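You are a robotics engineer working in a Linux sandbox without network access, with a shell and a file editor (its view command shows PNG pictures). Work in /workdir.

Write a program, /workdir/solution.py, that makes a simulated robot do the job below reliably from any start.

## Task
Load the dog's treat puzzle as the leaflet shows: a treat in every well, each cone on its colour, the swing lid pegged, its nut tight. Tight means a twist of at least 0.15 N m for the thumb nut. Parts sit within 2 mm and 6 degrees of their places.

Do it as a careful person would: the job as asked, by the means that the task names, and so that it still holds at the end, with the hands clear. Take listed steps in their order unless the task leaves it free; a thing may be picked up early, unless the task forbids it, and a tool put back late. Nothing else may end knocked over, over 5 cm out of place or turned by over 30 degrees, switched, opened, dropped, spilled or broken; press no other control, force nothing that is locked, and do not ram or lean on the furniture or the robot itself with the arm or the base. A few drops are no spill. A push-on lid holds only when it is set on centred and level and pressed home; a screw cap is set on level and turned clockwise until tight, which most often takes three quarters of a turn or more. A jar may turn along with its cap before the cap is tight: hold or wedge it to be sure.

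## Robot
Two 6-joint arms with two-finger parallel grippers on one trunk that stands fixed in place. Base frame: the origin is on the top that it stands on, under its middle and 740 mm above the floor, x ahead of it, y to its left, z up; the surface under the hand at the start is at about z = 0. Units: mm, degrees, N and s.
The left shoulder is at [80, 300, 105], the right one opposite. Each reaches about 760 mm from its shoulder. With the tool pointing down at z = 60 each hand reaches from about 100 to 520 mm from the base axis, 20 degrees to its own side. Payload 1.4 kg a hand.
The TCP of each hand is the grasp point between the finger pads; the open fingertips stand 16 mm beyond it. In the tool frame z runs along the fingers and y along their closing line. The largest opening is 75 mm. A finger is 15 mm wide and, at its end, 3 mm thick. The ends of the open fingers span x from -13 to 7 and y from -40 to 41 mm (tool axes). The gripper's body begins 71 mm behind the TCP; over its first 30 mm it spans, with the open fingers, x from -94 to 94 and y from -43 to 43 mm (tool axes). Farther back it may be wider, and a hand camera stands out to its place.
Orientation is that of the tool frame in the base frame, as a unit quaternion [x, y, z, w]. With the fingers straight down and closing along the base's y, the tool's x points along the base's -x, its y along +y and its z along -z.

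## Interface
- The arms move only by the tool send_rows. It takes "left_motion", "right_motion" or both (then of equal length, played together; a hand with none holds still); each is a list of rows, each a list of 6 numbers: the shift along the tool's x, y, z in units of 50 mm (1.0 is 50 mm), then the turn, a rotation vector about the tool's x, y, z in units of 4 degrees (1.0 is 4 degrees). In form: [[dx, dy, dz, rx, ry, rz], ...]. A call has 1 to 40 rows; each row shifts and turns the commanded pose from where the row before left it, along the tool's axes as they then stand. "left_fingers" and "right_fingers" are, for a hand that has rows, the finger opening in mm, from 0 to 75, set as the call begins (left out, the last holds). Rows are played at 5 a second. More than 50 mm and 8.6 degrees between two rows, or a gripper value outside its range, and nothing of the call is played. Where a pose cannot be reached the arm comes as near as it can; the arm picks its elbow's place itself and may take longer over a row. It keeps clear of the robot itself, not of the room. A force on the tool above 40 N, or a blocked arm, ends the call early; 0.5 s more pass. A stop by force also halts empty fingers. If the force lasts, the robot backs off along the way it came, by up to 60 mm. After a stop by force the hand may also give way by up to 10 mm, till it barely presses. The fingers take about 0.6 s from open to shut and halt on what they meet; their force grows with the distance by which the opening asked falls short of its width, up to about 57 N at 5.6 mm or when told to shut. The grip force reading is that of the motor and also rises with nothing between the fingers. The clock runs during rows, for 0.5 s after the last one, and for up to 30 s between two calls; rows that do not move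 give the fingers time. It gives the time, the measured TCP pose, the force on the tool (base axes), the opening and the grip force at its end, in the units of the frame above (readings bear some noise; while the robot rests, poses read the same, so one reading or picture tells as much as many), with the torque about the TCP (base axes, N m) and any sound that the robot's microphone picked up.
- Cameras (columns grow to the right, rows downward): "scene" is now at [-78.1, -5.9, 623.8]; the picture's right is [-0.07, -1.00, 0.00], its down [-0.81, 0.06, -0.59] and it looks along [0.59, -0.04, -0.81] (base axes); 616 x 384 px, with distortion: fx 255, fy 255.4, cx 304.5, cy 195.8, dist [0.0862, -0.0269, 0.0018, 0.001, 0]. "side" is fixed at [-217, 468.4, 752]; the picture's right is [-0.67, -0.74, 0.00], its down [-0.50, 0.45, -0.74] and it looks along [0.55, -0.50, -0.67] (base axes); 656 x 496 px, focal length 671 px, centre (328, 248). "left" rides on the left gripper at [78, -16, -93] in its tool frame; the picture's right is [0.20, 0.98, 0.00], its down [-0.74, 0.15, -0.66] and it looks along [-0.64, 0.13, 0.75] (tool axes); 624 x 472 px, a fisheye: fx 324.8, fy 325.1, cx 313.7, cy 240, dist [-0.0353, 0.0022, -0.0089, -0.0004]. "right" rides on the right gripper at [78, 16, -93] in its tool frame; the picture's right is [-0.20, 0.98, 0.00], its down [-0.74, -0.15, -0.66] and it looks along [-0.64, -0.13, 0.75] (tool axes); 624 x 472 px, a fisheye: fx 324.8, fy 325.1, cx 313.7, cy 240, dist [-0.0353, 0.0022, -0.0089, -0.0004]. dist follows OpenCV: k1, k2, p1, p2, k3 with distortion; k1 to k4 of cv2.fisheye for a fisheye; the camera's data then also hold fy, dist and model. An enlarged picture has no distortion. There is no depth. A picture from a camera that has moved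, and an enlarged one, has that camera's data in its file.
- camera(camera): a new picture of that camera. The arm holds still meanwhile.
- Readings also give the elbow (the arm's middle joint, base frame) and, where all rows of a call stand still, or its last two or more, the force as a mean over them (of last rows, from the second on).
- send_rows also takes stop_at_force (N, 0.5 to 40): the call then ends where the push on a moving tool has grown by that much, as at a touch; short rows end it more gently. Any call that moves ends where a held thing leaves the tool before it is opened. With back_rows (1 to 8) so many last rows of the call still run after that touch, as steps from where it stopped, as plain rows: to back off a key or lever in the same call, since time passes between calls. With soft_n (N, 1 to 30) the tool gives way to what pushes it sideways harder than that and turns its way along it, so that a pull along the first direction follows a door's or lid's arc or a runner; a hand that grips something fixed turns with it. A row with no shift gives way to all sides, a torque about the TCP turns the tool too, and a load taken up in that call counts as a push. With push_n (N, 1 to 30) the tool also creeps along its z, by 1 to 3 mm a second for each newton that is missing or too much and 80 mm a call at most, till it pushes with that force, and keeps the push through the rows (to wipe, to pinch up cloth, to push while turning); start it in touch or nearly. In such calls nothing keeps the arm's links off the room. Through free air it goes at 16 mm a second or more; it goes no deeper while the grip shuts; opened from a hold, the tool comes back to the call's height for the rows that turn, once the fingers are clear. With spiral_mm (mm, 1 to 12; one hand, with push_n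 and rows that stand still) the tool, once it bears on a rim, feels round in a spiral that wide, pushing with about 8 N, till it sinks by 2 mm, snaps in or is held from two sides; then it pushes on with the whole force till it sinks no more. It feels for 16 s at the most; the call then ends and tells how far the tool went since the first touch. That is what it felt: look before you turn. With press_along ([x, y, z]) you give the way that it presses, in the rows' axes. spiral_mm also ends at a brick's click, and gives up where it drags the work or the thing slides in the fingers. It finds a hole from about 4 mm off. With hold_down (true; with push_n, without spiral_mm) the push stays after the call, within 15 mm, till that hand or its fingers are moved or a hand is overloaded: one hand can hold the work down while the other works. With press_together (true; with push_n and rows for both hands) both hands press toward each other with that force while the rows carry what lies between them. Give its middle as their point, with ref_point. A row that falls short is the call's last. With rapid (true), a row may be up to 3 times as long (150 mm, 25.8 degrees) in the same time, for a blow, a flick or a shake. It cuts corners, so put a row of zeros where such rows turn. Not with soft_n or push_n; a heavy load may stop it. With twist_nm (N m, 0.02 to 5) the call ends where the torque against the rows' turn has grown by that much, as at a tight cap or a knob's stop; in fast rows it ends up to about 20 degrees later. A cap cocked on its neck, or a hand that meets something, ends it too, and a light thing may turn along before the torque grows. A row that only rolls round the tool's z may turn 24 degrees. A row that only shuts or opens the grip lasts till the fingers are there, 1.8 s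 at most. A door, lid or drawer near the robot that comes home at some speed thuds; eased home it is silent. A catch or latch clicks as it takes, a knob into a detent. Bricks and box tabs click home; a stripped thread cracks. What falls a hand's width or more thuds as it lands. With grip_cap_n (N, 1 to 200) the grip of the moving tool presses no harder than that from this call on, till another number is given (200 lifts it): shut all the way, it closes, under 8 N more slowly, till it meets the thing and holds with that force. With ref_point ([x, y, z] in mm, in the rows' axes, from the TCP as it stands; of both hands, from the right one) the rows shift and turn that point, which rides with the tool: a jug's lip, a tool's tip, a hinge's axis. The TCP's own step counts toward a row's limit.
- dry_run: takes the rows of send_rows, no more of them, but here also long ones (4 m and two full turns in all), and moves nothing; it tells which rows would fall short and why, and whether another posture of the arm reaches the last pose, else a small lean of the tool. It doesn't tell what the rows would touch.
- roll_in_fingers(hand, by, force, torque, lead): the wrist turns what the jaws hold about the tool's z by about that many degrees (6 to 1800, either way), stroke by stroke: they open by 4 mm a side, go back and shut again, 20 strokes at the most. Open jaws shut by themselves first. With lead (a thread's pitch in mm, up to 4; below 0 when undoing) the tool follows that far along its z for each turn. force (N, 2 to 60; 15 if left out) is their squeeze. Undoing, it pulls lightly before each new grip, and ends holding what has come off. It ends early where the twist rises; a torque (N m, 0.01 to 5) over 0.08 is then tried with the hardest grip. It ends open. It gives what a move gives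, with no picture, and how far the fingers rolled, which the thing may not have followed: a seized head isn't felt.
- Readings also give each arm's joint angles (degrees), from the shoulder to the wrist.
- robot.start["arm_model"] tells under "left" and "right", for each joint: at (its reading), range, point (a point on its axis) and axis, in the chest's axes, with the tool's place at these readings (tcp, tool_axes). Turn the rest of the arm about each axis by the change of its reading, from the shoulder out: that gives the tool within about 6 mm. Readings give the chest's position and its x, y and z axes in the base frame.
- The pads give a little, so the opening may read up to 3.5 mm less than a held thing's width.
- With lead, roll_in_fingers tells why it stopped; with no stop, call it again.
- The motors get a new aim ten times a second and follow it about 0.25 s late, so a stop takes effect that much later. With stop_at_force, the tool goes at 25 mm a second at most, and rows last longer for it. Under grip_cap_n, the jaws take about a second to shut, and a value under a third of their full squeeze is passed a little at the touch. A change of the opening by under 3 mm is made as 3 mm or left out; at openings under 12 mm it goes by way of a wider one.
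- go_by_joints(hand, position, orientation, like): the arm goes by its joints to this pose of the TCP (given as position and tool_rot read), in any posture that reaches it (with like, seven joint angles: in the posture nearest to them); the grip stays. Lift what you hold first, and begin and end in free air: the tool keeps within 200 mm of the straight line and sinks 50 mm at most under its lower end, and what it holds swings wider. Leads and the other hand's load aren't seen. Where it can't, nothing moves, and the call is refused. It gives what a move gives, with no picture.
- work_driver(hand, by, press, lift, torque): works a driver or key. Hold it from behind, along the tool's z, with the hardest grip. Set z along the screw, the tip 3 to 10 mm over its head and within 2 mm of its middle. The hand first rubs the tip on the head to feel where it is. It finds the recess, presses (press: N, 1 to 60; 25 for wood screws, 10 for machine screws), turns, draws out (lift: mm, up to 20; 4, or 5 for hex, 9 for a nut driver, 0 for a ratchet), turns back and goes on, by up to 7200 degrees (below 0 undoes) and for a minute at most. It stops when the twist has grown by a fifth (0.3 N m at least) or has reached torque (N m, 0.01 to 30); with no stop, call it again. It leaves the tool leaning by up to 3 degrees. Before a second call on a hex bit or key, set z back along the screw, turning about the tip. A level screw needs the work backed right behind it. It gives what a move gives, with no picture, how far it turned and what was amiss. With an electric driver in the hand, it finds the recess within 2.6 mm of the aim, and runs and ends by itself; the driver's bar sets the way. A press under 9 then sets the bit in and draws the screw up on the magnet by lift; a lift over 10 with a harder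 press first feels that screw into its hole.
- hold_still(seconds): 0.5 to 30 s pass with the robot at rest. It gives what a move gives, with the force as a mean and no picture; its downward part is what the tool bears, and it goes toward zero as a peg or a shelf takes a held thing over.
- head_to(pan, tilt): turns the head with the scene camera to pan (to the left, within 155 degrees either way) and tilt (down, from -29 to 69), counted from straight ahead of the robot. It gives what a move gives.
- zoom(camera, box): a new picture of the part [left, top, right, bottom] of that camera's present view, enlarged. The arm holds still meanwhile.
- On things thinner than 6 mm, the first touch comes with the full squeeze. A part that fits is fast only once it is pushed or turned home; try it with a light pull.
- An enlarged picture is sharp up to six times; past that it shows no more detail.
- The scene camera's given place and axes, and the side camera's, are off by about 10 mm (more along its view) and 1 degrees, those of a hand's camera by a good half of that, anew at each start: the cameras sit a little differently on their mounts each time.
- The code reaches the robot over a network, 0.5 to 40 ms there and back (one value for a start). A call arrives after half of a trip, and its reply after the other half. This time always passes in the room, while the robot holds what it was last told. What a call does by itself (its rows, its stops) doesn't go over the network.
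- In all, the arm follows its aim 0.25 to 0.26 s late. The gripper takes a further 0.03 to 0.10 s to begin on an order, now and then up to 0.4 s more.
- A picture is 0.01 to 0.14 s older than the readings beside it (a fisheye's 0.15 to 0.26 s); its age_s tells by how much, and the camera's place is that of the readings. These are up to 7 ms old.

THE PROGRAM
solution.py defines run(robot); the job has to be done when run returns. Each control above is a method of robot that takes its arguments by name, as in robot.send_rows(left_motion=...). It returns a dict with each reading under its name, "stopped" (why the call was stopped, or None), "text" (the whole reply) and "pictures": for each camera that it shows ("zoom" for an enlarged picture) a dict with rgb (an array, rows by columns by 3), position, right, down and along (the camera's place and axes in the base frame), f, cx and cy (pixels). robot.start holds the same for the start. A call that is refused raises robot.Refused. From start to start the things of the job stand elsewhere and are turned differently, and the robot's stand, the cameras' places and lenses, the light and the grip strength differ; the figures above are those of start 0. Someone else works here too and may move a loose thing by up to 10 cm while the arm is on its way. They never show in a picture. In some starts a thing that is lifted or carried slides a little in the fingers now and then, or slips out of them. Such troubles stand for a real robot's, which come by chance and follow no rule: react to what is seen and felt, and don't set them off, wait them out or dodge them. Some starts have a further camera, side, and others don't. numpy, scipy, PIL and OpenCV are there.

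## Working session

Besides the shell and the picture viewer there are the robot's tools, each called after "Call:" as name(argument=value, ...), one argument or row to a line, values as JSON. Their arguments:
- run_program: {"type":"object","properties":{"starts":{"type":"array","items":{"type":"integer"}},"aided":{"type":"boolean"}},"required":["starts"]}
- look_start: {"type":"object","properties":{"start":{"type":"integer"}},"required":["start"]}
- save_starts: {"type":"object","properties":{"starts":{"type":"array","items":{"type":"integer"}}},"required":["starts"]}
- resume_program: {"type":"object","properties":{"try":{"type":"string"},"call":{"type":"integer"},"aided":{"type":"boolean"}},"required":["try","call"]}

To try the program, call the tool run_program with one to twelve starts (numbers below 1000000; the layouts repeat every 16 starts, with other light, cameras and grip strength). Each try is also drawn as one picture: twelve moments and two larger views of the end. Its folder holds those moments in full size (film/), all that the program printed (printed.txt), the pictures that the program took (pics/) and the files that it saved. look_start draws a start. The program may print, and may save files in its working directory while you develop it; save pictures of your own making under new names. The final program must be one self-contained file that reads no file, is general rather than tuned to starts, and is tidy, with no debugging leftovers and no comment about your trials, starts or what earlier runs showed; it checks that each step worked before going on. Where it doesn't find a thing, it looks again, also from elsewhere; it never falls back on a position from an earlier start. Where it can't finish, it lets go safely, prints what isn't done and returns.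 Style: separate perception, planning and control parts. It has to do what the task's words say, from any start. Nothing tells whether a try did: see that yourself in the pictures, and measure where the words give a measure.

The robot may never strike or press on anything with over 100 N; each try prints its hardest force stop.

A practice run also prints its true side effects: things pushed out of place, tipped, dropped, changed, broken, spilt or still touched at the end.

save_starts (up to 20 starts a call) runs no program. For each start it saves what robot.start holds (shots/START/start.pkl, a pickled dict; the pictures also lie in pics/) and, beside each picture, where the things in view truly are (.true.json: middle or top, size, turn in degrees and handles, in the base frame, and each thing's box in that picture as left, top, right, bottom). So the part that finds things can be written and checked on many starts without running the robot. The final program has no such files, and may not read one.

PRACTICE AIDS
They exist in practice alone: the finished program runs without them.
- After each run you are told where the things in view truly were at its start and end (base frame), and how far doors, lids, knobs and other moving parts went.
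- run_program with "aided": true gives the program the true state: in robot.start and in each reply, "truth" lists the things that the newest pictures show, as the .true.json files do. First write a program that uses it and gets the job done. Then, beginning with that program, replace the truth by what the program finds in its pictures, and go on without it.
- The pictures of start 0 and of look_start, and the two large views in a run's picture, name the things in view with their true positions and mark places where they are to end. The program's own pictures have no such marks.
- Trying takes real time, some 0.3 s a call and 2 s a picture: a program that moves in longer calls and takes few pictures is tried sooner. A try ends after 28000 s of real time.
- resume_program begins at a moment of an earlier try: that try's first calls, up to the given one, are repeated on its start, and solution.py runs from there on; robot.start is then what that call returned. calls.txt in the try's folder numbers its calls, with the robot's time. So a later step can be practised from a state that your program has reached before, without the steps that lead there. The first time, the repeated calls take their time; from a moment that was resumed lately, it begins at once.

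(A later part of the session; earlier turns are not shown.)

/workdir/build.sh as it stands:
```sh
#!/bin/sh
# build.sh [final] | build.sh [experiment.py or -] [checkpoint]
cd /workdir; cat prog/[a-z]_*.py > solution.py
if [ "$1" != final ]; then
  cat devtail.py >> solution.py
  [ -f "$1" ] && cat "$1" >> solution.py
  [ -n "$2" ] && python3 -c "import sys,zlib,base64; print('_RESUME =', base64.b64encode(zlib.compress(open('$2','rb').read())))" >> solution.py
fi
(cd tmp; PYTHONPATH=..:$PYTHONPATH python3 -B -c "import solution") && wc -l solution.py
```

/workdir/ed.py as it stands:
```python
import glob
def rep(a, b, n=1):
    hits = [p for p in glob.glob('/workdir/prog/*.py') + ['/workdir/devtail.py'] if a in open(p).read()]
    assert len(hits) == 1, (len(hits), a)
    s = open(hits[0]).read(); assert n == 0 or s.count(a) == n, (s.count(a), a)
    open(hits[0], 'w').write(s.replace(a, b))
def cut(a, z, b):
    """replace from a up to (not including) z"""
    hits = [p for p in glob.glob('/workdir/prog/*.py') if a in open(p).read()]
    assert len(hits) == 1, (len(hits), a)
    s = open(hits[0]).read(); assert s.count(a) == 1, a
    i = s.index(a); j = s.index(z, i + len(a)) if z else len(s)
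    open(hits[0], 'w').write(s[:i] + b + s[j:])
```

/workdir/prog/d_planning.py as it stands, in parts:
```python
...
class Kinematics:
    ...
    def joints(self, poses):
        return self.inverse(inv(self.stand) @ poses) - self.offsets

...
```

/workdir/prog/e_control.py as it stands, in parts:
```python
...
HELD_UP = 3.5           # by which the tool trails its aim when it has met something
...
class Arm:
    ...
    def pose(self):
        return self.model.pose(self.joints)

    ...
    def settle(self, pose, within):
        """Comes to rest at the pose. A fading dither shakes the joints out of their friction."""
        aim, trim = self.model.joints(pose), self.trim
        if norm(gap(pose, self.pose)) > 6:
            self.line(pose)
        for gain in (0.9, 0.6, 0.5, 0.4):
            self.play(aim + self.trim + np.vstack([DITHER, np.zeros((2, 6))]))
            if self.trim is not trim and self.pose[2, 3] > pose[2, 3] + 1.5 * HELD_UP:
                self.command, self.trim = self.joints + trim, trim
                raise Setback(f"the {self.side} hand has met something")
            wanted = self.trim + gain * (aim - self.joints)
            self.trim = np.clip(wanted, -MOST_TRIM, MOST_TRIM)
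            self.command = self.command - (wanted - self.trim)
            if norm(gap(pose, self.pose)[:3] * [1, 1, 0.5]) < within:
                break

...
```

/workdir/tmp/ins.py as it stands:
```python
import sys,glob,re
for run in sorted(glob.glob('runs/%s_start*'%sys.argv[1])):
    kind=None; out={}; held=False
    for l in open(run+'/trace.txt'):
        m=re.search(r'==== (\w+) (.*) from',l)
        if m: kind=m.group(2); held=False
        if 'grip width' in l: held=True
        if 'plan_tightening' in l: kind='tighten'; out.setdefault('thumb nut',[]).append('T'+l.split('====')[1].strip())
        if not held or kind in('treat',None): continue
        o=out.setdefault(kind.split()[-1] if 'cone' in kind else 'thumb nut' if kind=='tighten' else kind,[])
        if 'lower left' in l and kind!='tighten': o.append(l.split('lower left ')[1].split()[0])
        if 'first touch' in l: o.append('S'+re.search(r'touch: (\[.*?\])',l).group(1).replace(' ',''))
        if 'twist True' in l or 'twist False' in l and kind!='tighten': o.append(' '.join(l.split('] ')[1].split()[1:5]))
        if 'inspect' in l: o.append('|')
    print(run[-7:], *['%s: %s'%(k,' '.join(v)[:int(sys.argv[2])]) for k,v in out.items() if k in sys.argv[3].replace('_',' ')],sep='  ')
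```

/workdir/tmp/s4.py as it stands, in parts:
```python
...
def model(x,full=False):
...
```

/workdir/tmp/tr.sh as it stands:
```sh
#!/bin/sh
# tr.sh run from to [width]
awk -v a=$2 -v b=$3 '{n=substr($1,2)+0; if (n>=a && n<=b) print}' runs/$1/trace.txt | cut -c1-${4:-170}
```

Call:
run_program(
  starts=[33,38],
)

```text
start 33: the program ran to its end; ended at 1338 s after 792 calls; force stops 0; side effects: none; picture: runs/031_start33/film.png
truly, at the start (base frame, mm): puzzle board middle [381.0, 82.0, 33.0], turned -78.0 degrees; round dog treat middle [322.0, 294.0, 12.0], turned -38.0 degrees; round dog treat middle [151.0, 400.0, 8.0], turned 131.0 degrees; round dog treat middle [273.0, 345.0, 12.0], turned 125.0 degrees; round dog treat middle [279.0, 498.0, 12.0], turned 88.0 degrees; round dog treat middle [352.0, 487.0, 12.0], turned 90.0 degrees; red hiding cone middle [336.0, 366.0, 24.0], turned 128.0 degrees; yellow hiding cone middle [431.0, 393.0, 24.0], turned 112.0 degrees; green hiding cone middle [412.0, 305.0, 24.0], turned -90.0 degrees; swing lid middle [418.0, -207.0, 10.0], turned -90.0 degrees; spacer ring middle [348.0, -127.0, 9.0], turned -90.0 degrees; locking peg middle [313.0, -226.0, 25.0], turned -90.0 degrees; locking peg middle [313.0, -288.0, 25.0], turned -90.0 degrees; thumb nut middle [222.0, -210.0, 13.0], turned -130.0 degrees; treat puzzle parts tray middle [358.0, -207.0, 9.0], turned -90.0 degrees; treat puzzle parts tray middle [350.0, 385.0, 6.0], turned -90.0 degrees
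truly, at the end (base frame, mm): puzzle board middle [381.0, 82.0, 33.0], turned -78.0 degrees; round dog treat middle [341.0, 74.0, 17.0], turned -44.0 degrees; round dog treat middle [427.0, 43.0, 17.0], turned -103.0 degrees; round dog treat middle [326.0, 147.0, 17.0], turned 75.0 degrees; round dog treat middle [357.0, 0.0, 17.0], turned 19.0 degrees; round dog treat middle [406.0, 138.0, 17.0], turned -67.0 degrees; red hiding cone middle [327.0, 147.0, 45.0], turned 85.0 degrees; yellow hiding cone middle [343.0, 73.0, 45.0], turned 103.0 degrees; green hiding cone middle [358.0, 0.0, 45.0], turned -51.0 degrees; swing lid middle [416.0, 90.0, 38.0], turned -78.0 degrees; spacer ring middle [416.0, 90.0, 48.0], turned -61.0 degrees; locking peg middle [398.0, 177.0, 40.0], turned -81.0 degrees; locking peg middle [436.0, 2.0, 40.0], turned -47.0 degrees; thumb nut middle [416.0, 90.0, 63.0], turned 97.0 degrees; teal t-shirt middle [184.0, 696.0, 46.0], its own corners (two of the hem, then the upper outer ends) [[141.0, 598.0, 2.0], [160.0, 630.0, 1.0], [224.0, 600.0, 30.0], [209.0, 600.0, 4.0]], the middle of its top edge [205.0, 755.0, 79.0], 13% lying open; treat puzzle parts tray middle [350.0, 385.0, 6.0], turned -90.0 degrees
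The puzzle is loaded.

start 38: the program ran to its end; ended at 1210 s after 724 calls; force stops 0; side effects: none; picture: runs/031_start38/film.png
truly, at the start (base frame, mm): puzzle board middle [338.0, -79.0, 33.0], turned 173.0 degrees; round dog treat middle [258.0, 350.0, 12.0], turned 137.0 degrees; round dog treat middle [267.0, 218.0, 12.0], turned -128.0 degrees; round dog treat middle [172.0, 82.0, 8.0], turned -90.0 degrees; round dog treat middle [299.0, 267.0, 12.0], turned -82.0 degrees; round dog treat middle [317.0, 187.0, 12.0], turned 78.0 degrees; red hiding cone middle [373.0, 349.0, 24.0], turned -23.0 degrees; yellow hiding cone middle [421.0, 223.0, 24.0], turned -162.0 degrees; green hiding cone middle [418.0, 138.0, 24.0], turned -146.0 degrees; swing lid middle [410.0, -355.0, 10.0], turned -90.0 degrees; spacer ring middle [340.0, -275.0, 9.0], turned -90.0 degrees; locking peg middle [305.0, -375.0, 25.0], turned -90.0 degrees; locking peg middle [305.0, -437.0, 25.0], turned -90.0 degrees; thumb nut middle [138.0, -240.0, 11.0], turned -57.0 degrees; treat puzzle parts tray middle [353.0, 240.0, 6.0], turned -88.0 degrees; treat puzzle parts tray middle [350.0, -355.0, 9.0], turned -90.0 degrees
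truly, at the end (base frame, mm): puzzle board middle [339.0, -79.0, 33.0], turned 173.0 degrees; round dog treat middle [418.0, -49.0, 17.0], turned 21.0 degrees; round dog treat middle [286.0, -110.0, 17.0], turned -57.0 degrees; round dog treat middle [269.0, -31.0, 17.0], turned -116.0 degrees; round dog treat middle [343.0, -40.0, 17.0], turned -20.0 degrees; round dog treat middle [381.0, -121.0, 17.0], turned 12.0 degrees; red hiding cone middle [418.0, -49.0, 45.0], turned -35.0 degrees; yellow hiding cone middle [344.0, -40.0, 45.0], turned 61.0 degrees; green hiding cone middle [269.0, -30.0, 45.0], turned -49.0 degrees; swing lid middle [334.0, -115.0, 38.0], turned -8.0 degrees; spacer ring middle [334.0, -116.0, 48.0], turned -49.0 degrees; locking peg middle [245.0, -103.0, 40.0], turned -21.0 degrees; locking peg middle [424.0, -127.0, 40.0], turned -5.0 degrees; thumb nut middle [334.0, -115.0, 63.0], turned 36.0 degrees; teal t-shirt middle [184.0, 546.0, 46.0], its own corners (two of the hem, then the upper outer ends) [[141.0, 448.0, 2.0], [160.0, 480.0, 1.0], [224.0, 450.0, 30.0], [209.0, 450.0, 4.0]], the middle of its top edge [205.0, 605.0, 79.0], 13% lying open; treat puzzle parts tray middle [350.0, -355.0, 9.0], turned -90.0 degrees
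The puzzle is loaded.
```

```bash
cd /workdir; export PYTHONPATH=.:$PYTHONPATH; python3 tmp/ins.py 031 130 thumb_nut,spacer,swing_lid,peg,cone; grep -h -e SETBACK -e well_is -e SOUND -e "====" runs/031_*/trace.txt | cut -c1-150; cat > tmp/chk.py <<'E'
import sys,re,glob,numpy as np
# checks the true end state in a pasted reply or the run's folder
print(glob.glob('runs/031_start33/*')[:30])
E
ls runs/031_start33 | grep -v ck_
```

```text
start33  swing lid: 1.0 2.5 |  peg: 1.8 | 1.6 |  spacer: 1.5 |  thumb nut: 1.8 1.8 False 0.25 at 4/4 | Tleft 225 deg tilt 5 True 0.25 at 27/45 True 0.60 at 30/45 |  cone: 0.8 | 1.0 | 1.0 |
start38  swing lid: 17.8 S[-1.0,0.8,-16.8] 1.3 |  peg: 1.5 | 1.6 |  spacer: 7.2 S[-1.1,-0.7,-6.1] 1.1 |  thumb nut: 2.0 False 0.25 at 2/2 | Tright 230 deg tilt 0 True 0.25 at 19/46 True 0.60 at 21/46 |  cone: 1.3 | 0.7 | 0.8 0.9 |
[62 116s] plan_move ==== left treat from [278.3 344.2   4. ] to (-75.0, -40.0) cost 0.3
[94 156s] well_is_filled 0.50 0.000 off [-1.7  0.8]
[94 156s] plan_move ==== left treat from [327.2 293.    4. ] to (0.0, -40.0) cost 0.4
[122 187s] well_is_filled 0.49 0.000 off [-2.3 -0. ]
[122 187s] plan_move ==== left treat from [358.  485.8   4. ] to (-48.0, 36.0) cost 0.4
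[153 229s] well_is_filled 0.49 0.000 off [-0.7  2.2]
[153 229s] plan_move ==== left treat from [284.9 497.5   4. ] to (75.0, -40.0) cost 0.8
[193 289s] well_is_filled 0.48 0.000 off [-1.7 -0.7]
[193 289s] plan_move ==== left treat from [167.7 392.8  12.5] to [237.5  -0.   12.5] cost 37.3
[225 339s] plan_move ==== left treat from [167.7 392.8  12.5] to [237.5  -0.   12.5] cost 37.3
[229 352s] plan_move ==== left treat from [155.  401.3   0.3] to (48.0, 36.0) cost 16.8
[260 395s] plan_move ==== left treat from [155.  401.3   0.3] to (48.0, 36.0) cost 16.8
[296 455s] well_is_filled 0.48 0.000 off [1.6 0.9]
[296 455s] plan_move ==== right swing lid from [ 421.3 -208.7    4. ] to [110.  30.   0.] cost 3.9
[321 500s] plan_move ==== left swing lid from [109.9  30.3  -0.2] to (0.0, 36.0) cost 1.5
[358 555s] plan_move ==== right peg from [ 315.5 -289.3    4. ] to (90.0, 36.0) cost 4.8
[407 634s] plan_move ==== left peg from [ 316.  -227.5    4. ] to (-90.0, 36.0) cost 13.1
[418 662s] SETBACK the left hand has met something
[432 675s] plan_move ==== left peg from [ 315.9 -227.5    4. ] to (-90.0, 36.0) cost 17.1
[470 732s] plan_move ==== left spacer from [ 351.3 -127.6    4. ] to (0.0, 36.0) cost 2.8
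[507 777s] plan_move ==== right thumb nut from [ 227.4 -211.9    0. ] to [260.   0.   0.] cost 3.4
[535 832s] plan_move ==== left thumb nut from [260.    0.    0.3] to (0.0, 36.0) cost 0.5
[578 895s] plan_tightening ==== left 225 deg tilt 5
[680 1191s] plan_move ==== left red cone from [340.7 364.1   4. ] to (-75.0, -40.0) cost 0.3
[715 1233s] plan_move ==== left yellow cone from [435.4 390.4   4. ] to (0.0, -40.0) cost 0.3
[752 1280s] plan_move ==== left green cone from [416.9 303.2   4. ] to (75.0, -40.0) cost 0.5
[62 114s] plan_move ==== right treat from [182.   80.7   0. ] to (75.0, -40.0) cost 0.3
[96 157s] well_is_filled 0.47 0.000 off [-1.2 -1.8]
[96 157s] plan_move ==== left treat from [308.6 266.3   4. ] to (0.0, -40.0) cost 0.9
[131 207s] well_is_filled 0.43 0.000 off [-0.1 -1.4]
[131 207s] plan_move ==== left treat from [276.  217.1   4. ] to (48.0, 36.0) cost 1.2
[164 250s] well_is_filled 0.43 0.000 off [-0.7 -0.7]
[164 250s] plan_move ==== left treat from [327.1 185.6   4. ] to [140.   0.   0.] cost 2.4
[189 292s] plan_move ==== right treat from [140.2   0.3  -1.1] to (-48.0, 36.0) cost 0.3
[218 335s] well_is_filled 0.48 0.000 off [-1.4 -0.9]
[218 335s] plan_move ==== left treat from [267.4 349.4   4. ] to [140.   0.   0.] cost 3.0
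[243 384s] plan_move ==== right treat from [141.   -0.9  -0.7] to (-75.0, -40.0) cost 0.6
[278 436s] well_is_filled 0.48 0.000 off [-0.2 -1.4]
[278 436s] plan_move ==== right swing lid from [ 420.2 -356.1    4. ] to (0.0, 36.0) cost 1.5
[317 495s] plan_move ==== right peg from [ 314.3 -376.     4. ] to (90.0, 36.0) cost 0.8
[356 543s] plan_move ==== right peg from [ 314.1 -437.9    4. ] to (-90.0, 36.0) cost 1.3
[400 607s] plan_move ==== right spacer from [ 349.5 -276.2    4. ] to (0.0, 36.0) cost 1.1
[439 651s] plan_move ==== right thumb nut from [ 148.1 -242.4    0. ] to (0.0, 36.0) cost 10.6
[477 703s] plan_tightening ==== right 230 deg tilt 0
[574 973s] plan_move ==== left green cone from [427.  136.2   4. ] to (75.0, -40.0) cost 0.6
[614 1033s] plan_move ==== left yellow cone from [430.7 221.5   4. ] to (0.0, -40.0) cost 1.1
[652 1078s] plan_move ==== left red cone from [382.  348.1   4. ] to [140.   0.   0.] cost 2.9
[680 1136s] plan_move ==== right red cone from [139.4   0.1  -0.7] to (-75.0, -40.0) cost 0.7
calls.txt
film
film.png
fits.pkl
pics
printed.txt
solution.py
trace.txt
```

View /workdir/runs/031_start38/film.png

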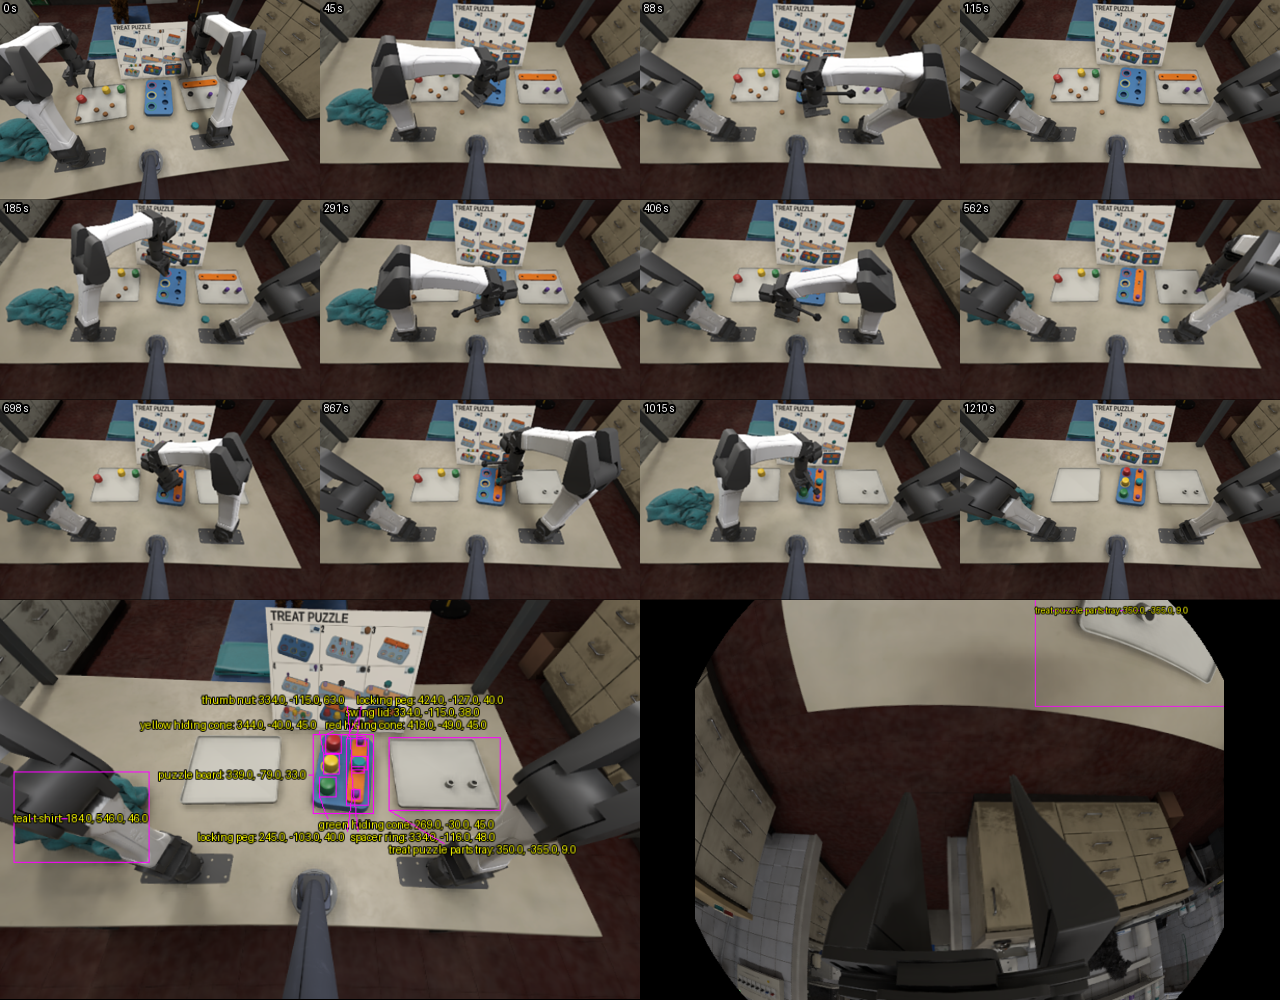

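```bash
cd /workdir && export PYTHONPATH=.:$PYTHONPATH; tmp/tr.sh 031_start33 407 470 150; tmp/tr.sh 031_start38 439 480 170
```

```text
[407 634s] locate_placed peg q=0.88/97/1 [-1.   0.6  0.  -0.   0.   0. ]
[407 634s] inspect True
[407 634s] plan_move ==== left peg from [ 316.  -227.5    4. ] to (-90.0, 36.0) cost 13.1
[412 652s] locate_resting peg q=0.95/104/1 [-0.4  0.2  1.4 -0.  -0.   0. ] at [ 316.2 -228.6    5.4] lean 0
[418 662s] SETBACK the left hand has met something
[425 675s] locate_board q=0.94/642/1 [-1.5  0.9  0.1  0.  -0.   0.1]
[432 675s] survey thumb nut(227,-212|0.0) peg(316,-227|0.0) spacer(351,-128|0.0) red cone(341,364|0.0) yellow cone(435,390|0.0) green cone(417,303|0.0
[432 675s] plan_move ==== left peg from [ 315.9 -227.5    4. ] to (-90.0, 36.0) cost 17.1
[436 688s] locate_resting peg q=0.97/107/1 [-0.3  0.4  1.5 -0.   0.  -0. ] at [ 315.7 -228.5    5.5] lean 0
[440 694s] settle [ 0.2 -1.1  2.7 -0.1 -0.1 -0.2] trim [ 0.3 -0.8  0.6 -0.4  0.1 -0.5]
[441 694s] locate_resting peg q=0.95/103/1 [-1.4  0.7  1.9 -0.1 -0.   0. ] at [ 314.3 -227.8    7.4] lean 0
[443 696s] lower left -2.3 [-0.2 -0.8]
[444 698s] grip width 20.9 hold [18.1 -0.1 36.8] tilt 35 q [66. 51. 51. 43. 97.  9.]
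[450 706s] locate_held peg q=0.89/102/7 [-1.2 -0.7  1.2  0.8 -1.  -0.5]
[451 706s] locate_board q=0.90/515/1 [ 1.4  1.3  0.3  0.  -0.2  0.1]
[451 706s] lid_offset [-0.5  0.7 -0. ] q=1.00/27/1
[455 716s] settle [ 0.4  0.  -0.1 -0.2  0.1 -0.1] trim [ 0.1 -0.4 -0.2  0.1 -0.3 -0.1]
[456 716s] locate_held peg q=0.77/88/7 [-0.   0.3 -0.3 -0.  -0.   0. ]
[457 716s] locate_board q=0.84/472/1 [-0.1 -1.1  0.   0.  -0.1 -0.2]
[459 723s] settle [-0.4 -0.6  0.5  0.1 -0.3 -0. ] trim [ 0.2 -0.2 -0.5  0.1 -0.4 -0.1]
[460 723s] locate_held peg q=0.77/89/7 [ 0.1 -0.1  0.3 -0.   0.   0. ]
[461 723s] locate_board q=0.85/476/1 [ 0.2  0.7 -0.2  0.  -0.1  0.1]
[465 728s] lower left 1.6 [-0.7  0.3]
[469 732s] locate_board q=0.87/486/1 [-0.7 -0.8 -0.1  0.  -0.1 -0.2]
[470 732s] locate_placed peg q=0.82/88/1 [-0.   0.5  0.1  0.  -0.  -0. ]
[470 732s] inspect True
[470 732s] plan_move ==== left spacer from [ 351.3 -127.6    4. ] to (0.0, 36.0) cost 2.8
[439 651s] locate_placed spacer q=0.86/103/1 [ 0.2  0.3 -0.   0.   0.   0. ]
[439 651s] inspect True
[439 651s] plan_move ==== right thumb nut from [ 148.1 -242.4    0. ] to (0.0, 36.0) cost 10.6
[442 656s] locate_resting thumb nut q=0.97/127/1 [-0.3  0.1 -0.5  0.   0.  -0.1] at [ 146.9 -241.9   -0.5] lean 0
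[446 662s] settle [-1.2  0.7  0.4  0.3  0.3 -0.1] trim [ 0.1 -0.5  0.1 -0.1 -0.7  0.2]
[447 662s] locate_resting thumb nut q=1.00/131/5 [ 1.6  1.1  1.2  1.7 -4.8  1.4] at [ 148.5 -240.8    0.8] lean 5
[449 666s] lower left -0.1 [-0.1  0.7]
[450 667s] grip width 38.4 hold [-6.4 -0.  20.9] tilt 25 q [ 22.   3. 136.  67.  85.  10.]
[455 676s] locate_held thumb nut q=0.94/83/1 [-0.   0.2 -0.6  0.4  2.5  1.5]
[456 676s] locate_board q=0.94/482/1 [-0.8  0.9  0.6 -0.   0.1  0.3]
[461 686s] settle [ 0.3 -0.8 -0.  -0.  -0.1 -0. ] trim [ 0.1 -0.7 -0.3  0.2 -0.2  0.3]
[462 686s] locate_held thumb nut q=0.87/78/7 [ 0.3 -0.2 -0.   0.3  1.5  0.2]
[463 686s] locate_board q=0.90/458/1 [ 0.9 -0.6  0.7 -0.   0.1 -0.2]
[465 693s] settle [-0.2 -0.4 -0.9  0.1  0.1 -0.1] trim [ 0.2 -0.5 -0.5  0.1 -0.1  0.3]
[466 693s] locate_held thumb nut q=0.89/79/7 [ 0.1  0.1 -0.   0.1  0.6  0.1]
[467 693s] locate_board q=0.91/466/1 [ 0.  -0.1  0.4 -0.   0.1 -0. ]
[469 695s] lower left 2.0 [-0.5 -0.3]
[472 699s] twist False 0.25 at 2/2 [ 0.6  0.4 -0.   0.3  0.3 -0.3] F [-2.1, -2.7, -1.5] M [-0.02, -0.08, 0.1]
[476 703s] locate_board q=0.91/492/1 [-0.9  0.5  1.  -0.   0.   0.2]
[477 703s] locate_placed thumb nut q=0.94/122/1 [  0.3  -0.4   0.1  -0.   -0.  -10.3]
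[477 703s] inspect True
[477 703s] plan_tightening ==== right 230 deg tilt 0
[479 705s] locate_board q=0.94/554/1 [ 2.2 -0.   0.2  0.   0.  -0.3]
```

```bash
cd /workdir && cat > tmp/edit5.py <<'E'
from ed import *
rep('''        aim, trim = self.model.joints(pose), self.trim
''', '''        aim, trim, above = self.model.joints(pose), self.trim, np.inf
''')
rep('''            if self.trim is not trim and self.pose[2, 3] > pose[2, 3] + 1.5 * HELD_UP:
''', '''            before, above = above, self.pose[2, 3] - pose[2, 3]
            if above > 1.5 * HELD_UP and abs(above - before) < 2.5:
''')
E
export PYTHONPATH=.:$PYTHONPATH; python3 tmp/edit5.py; ./build.sh
```

```text
1952 solution.py
```

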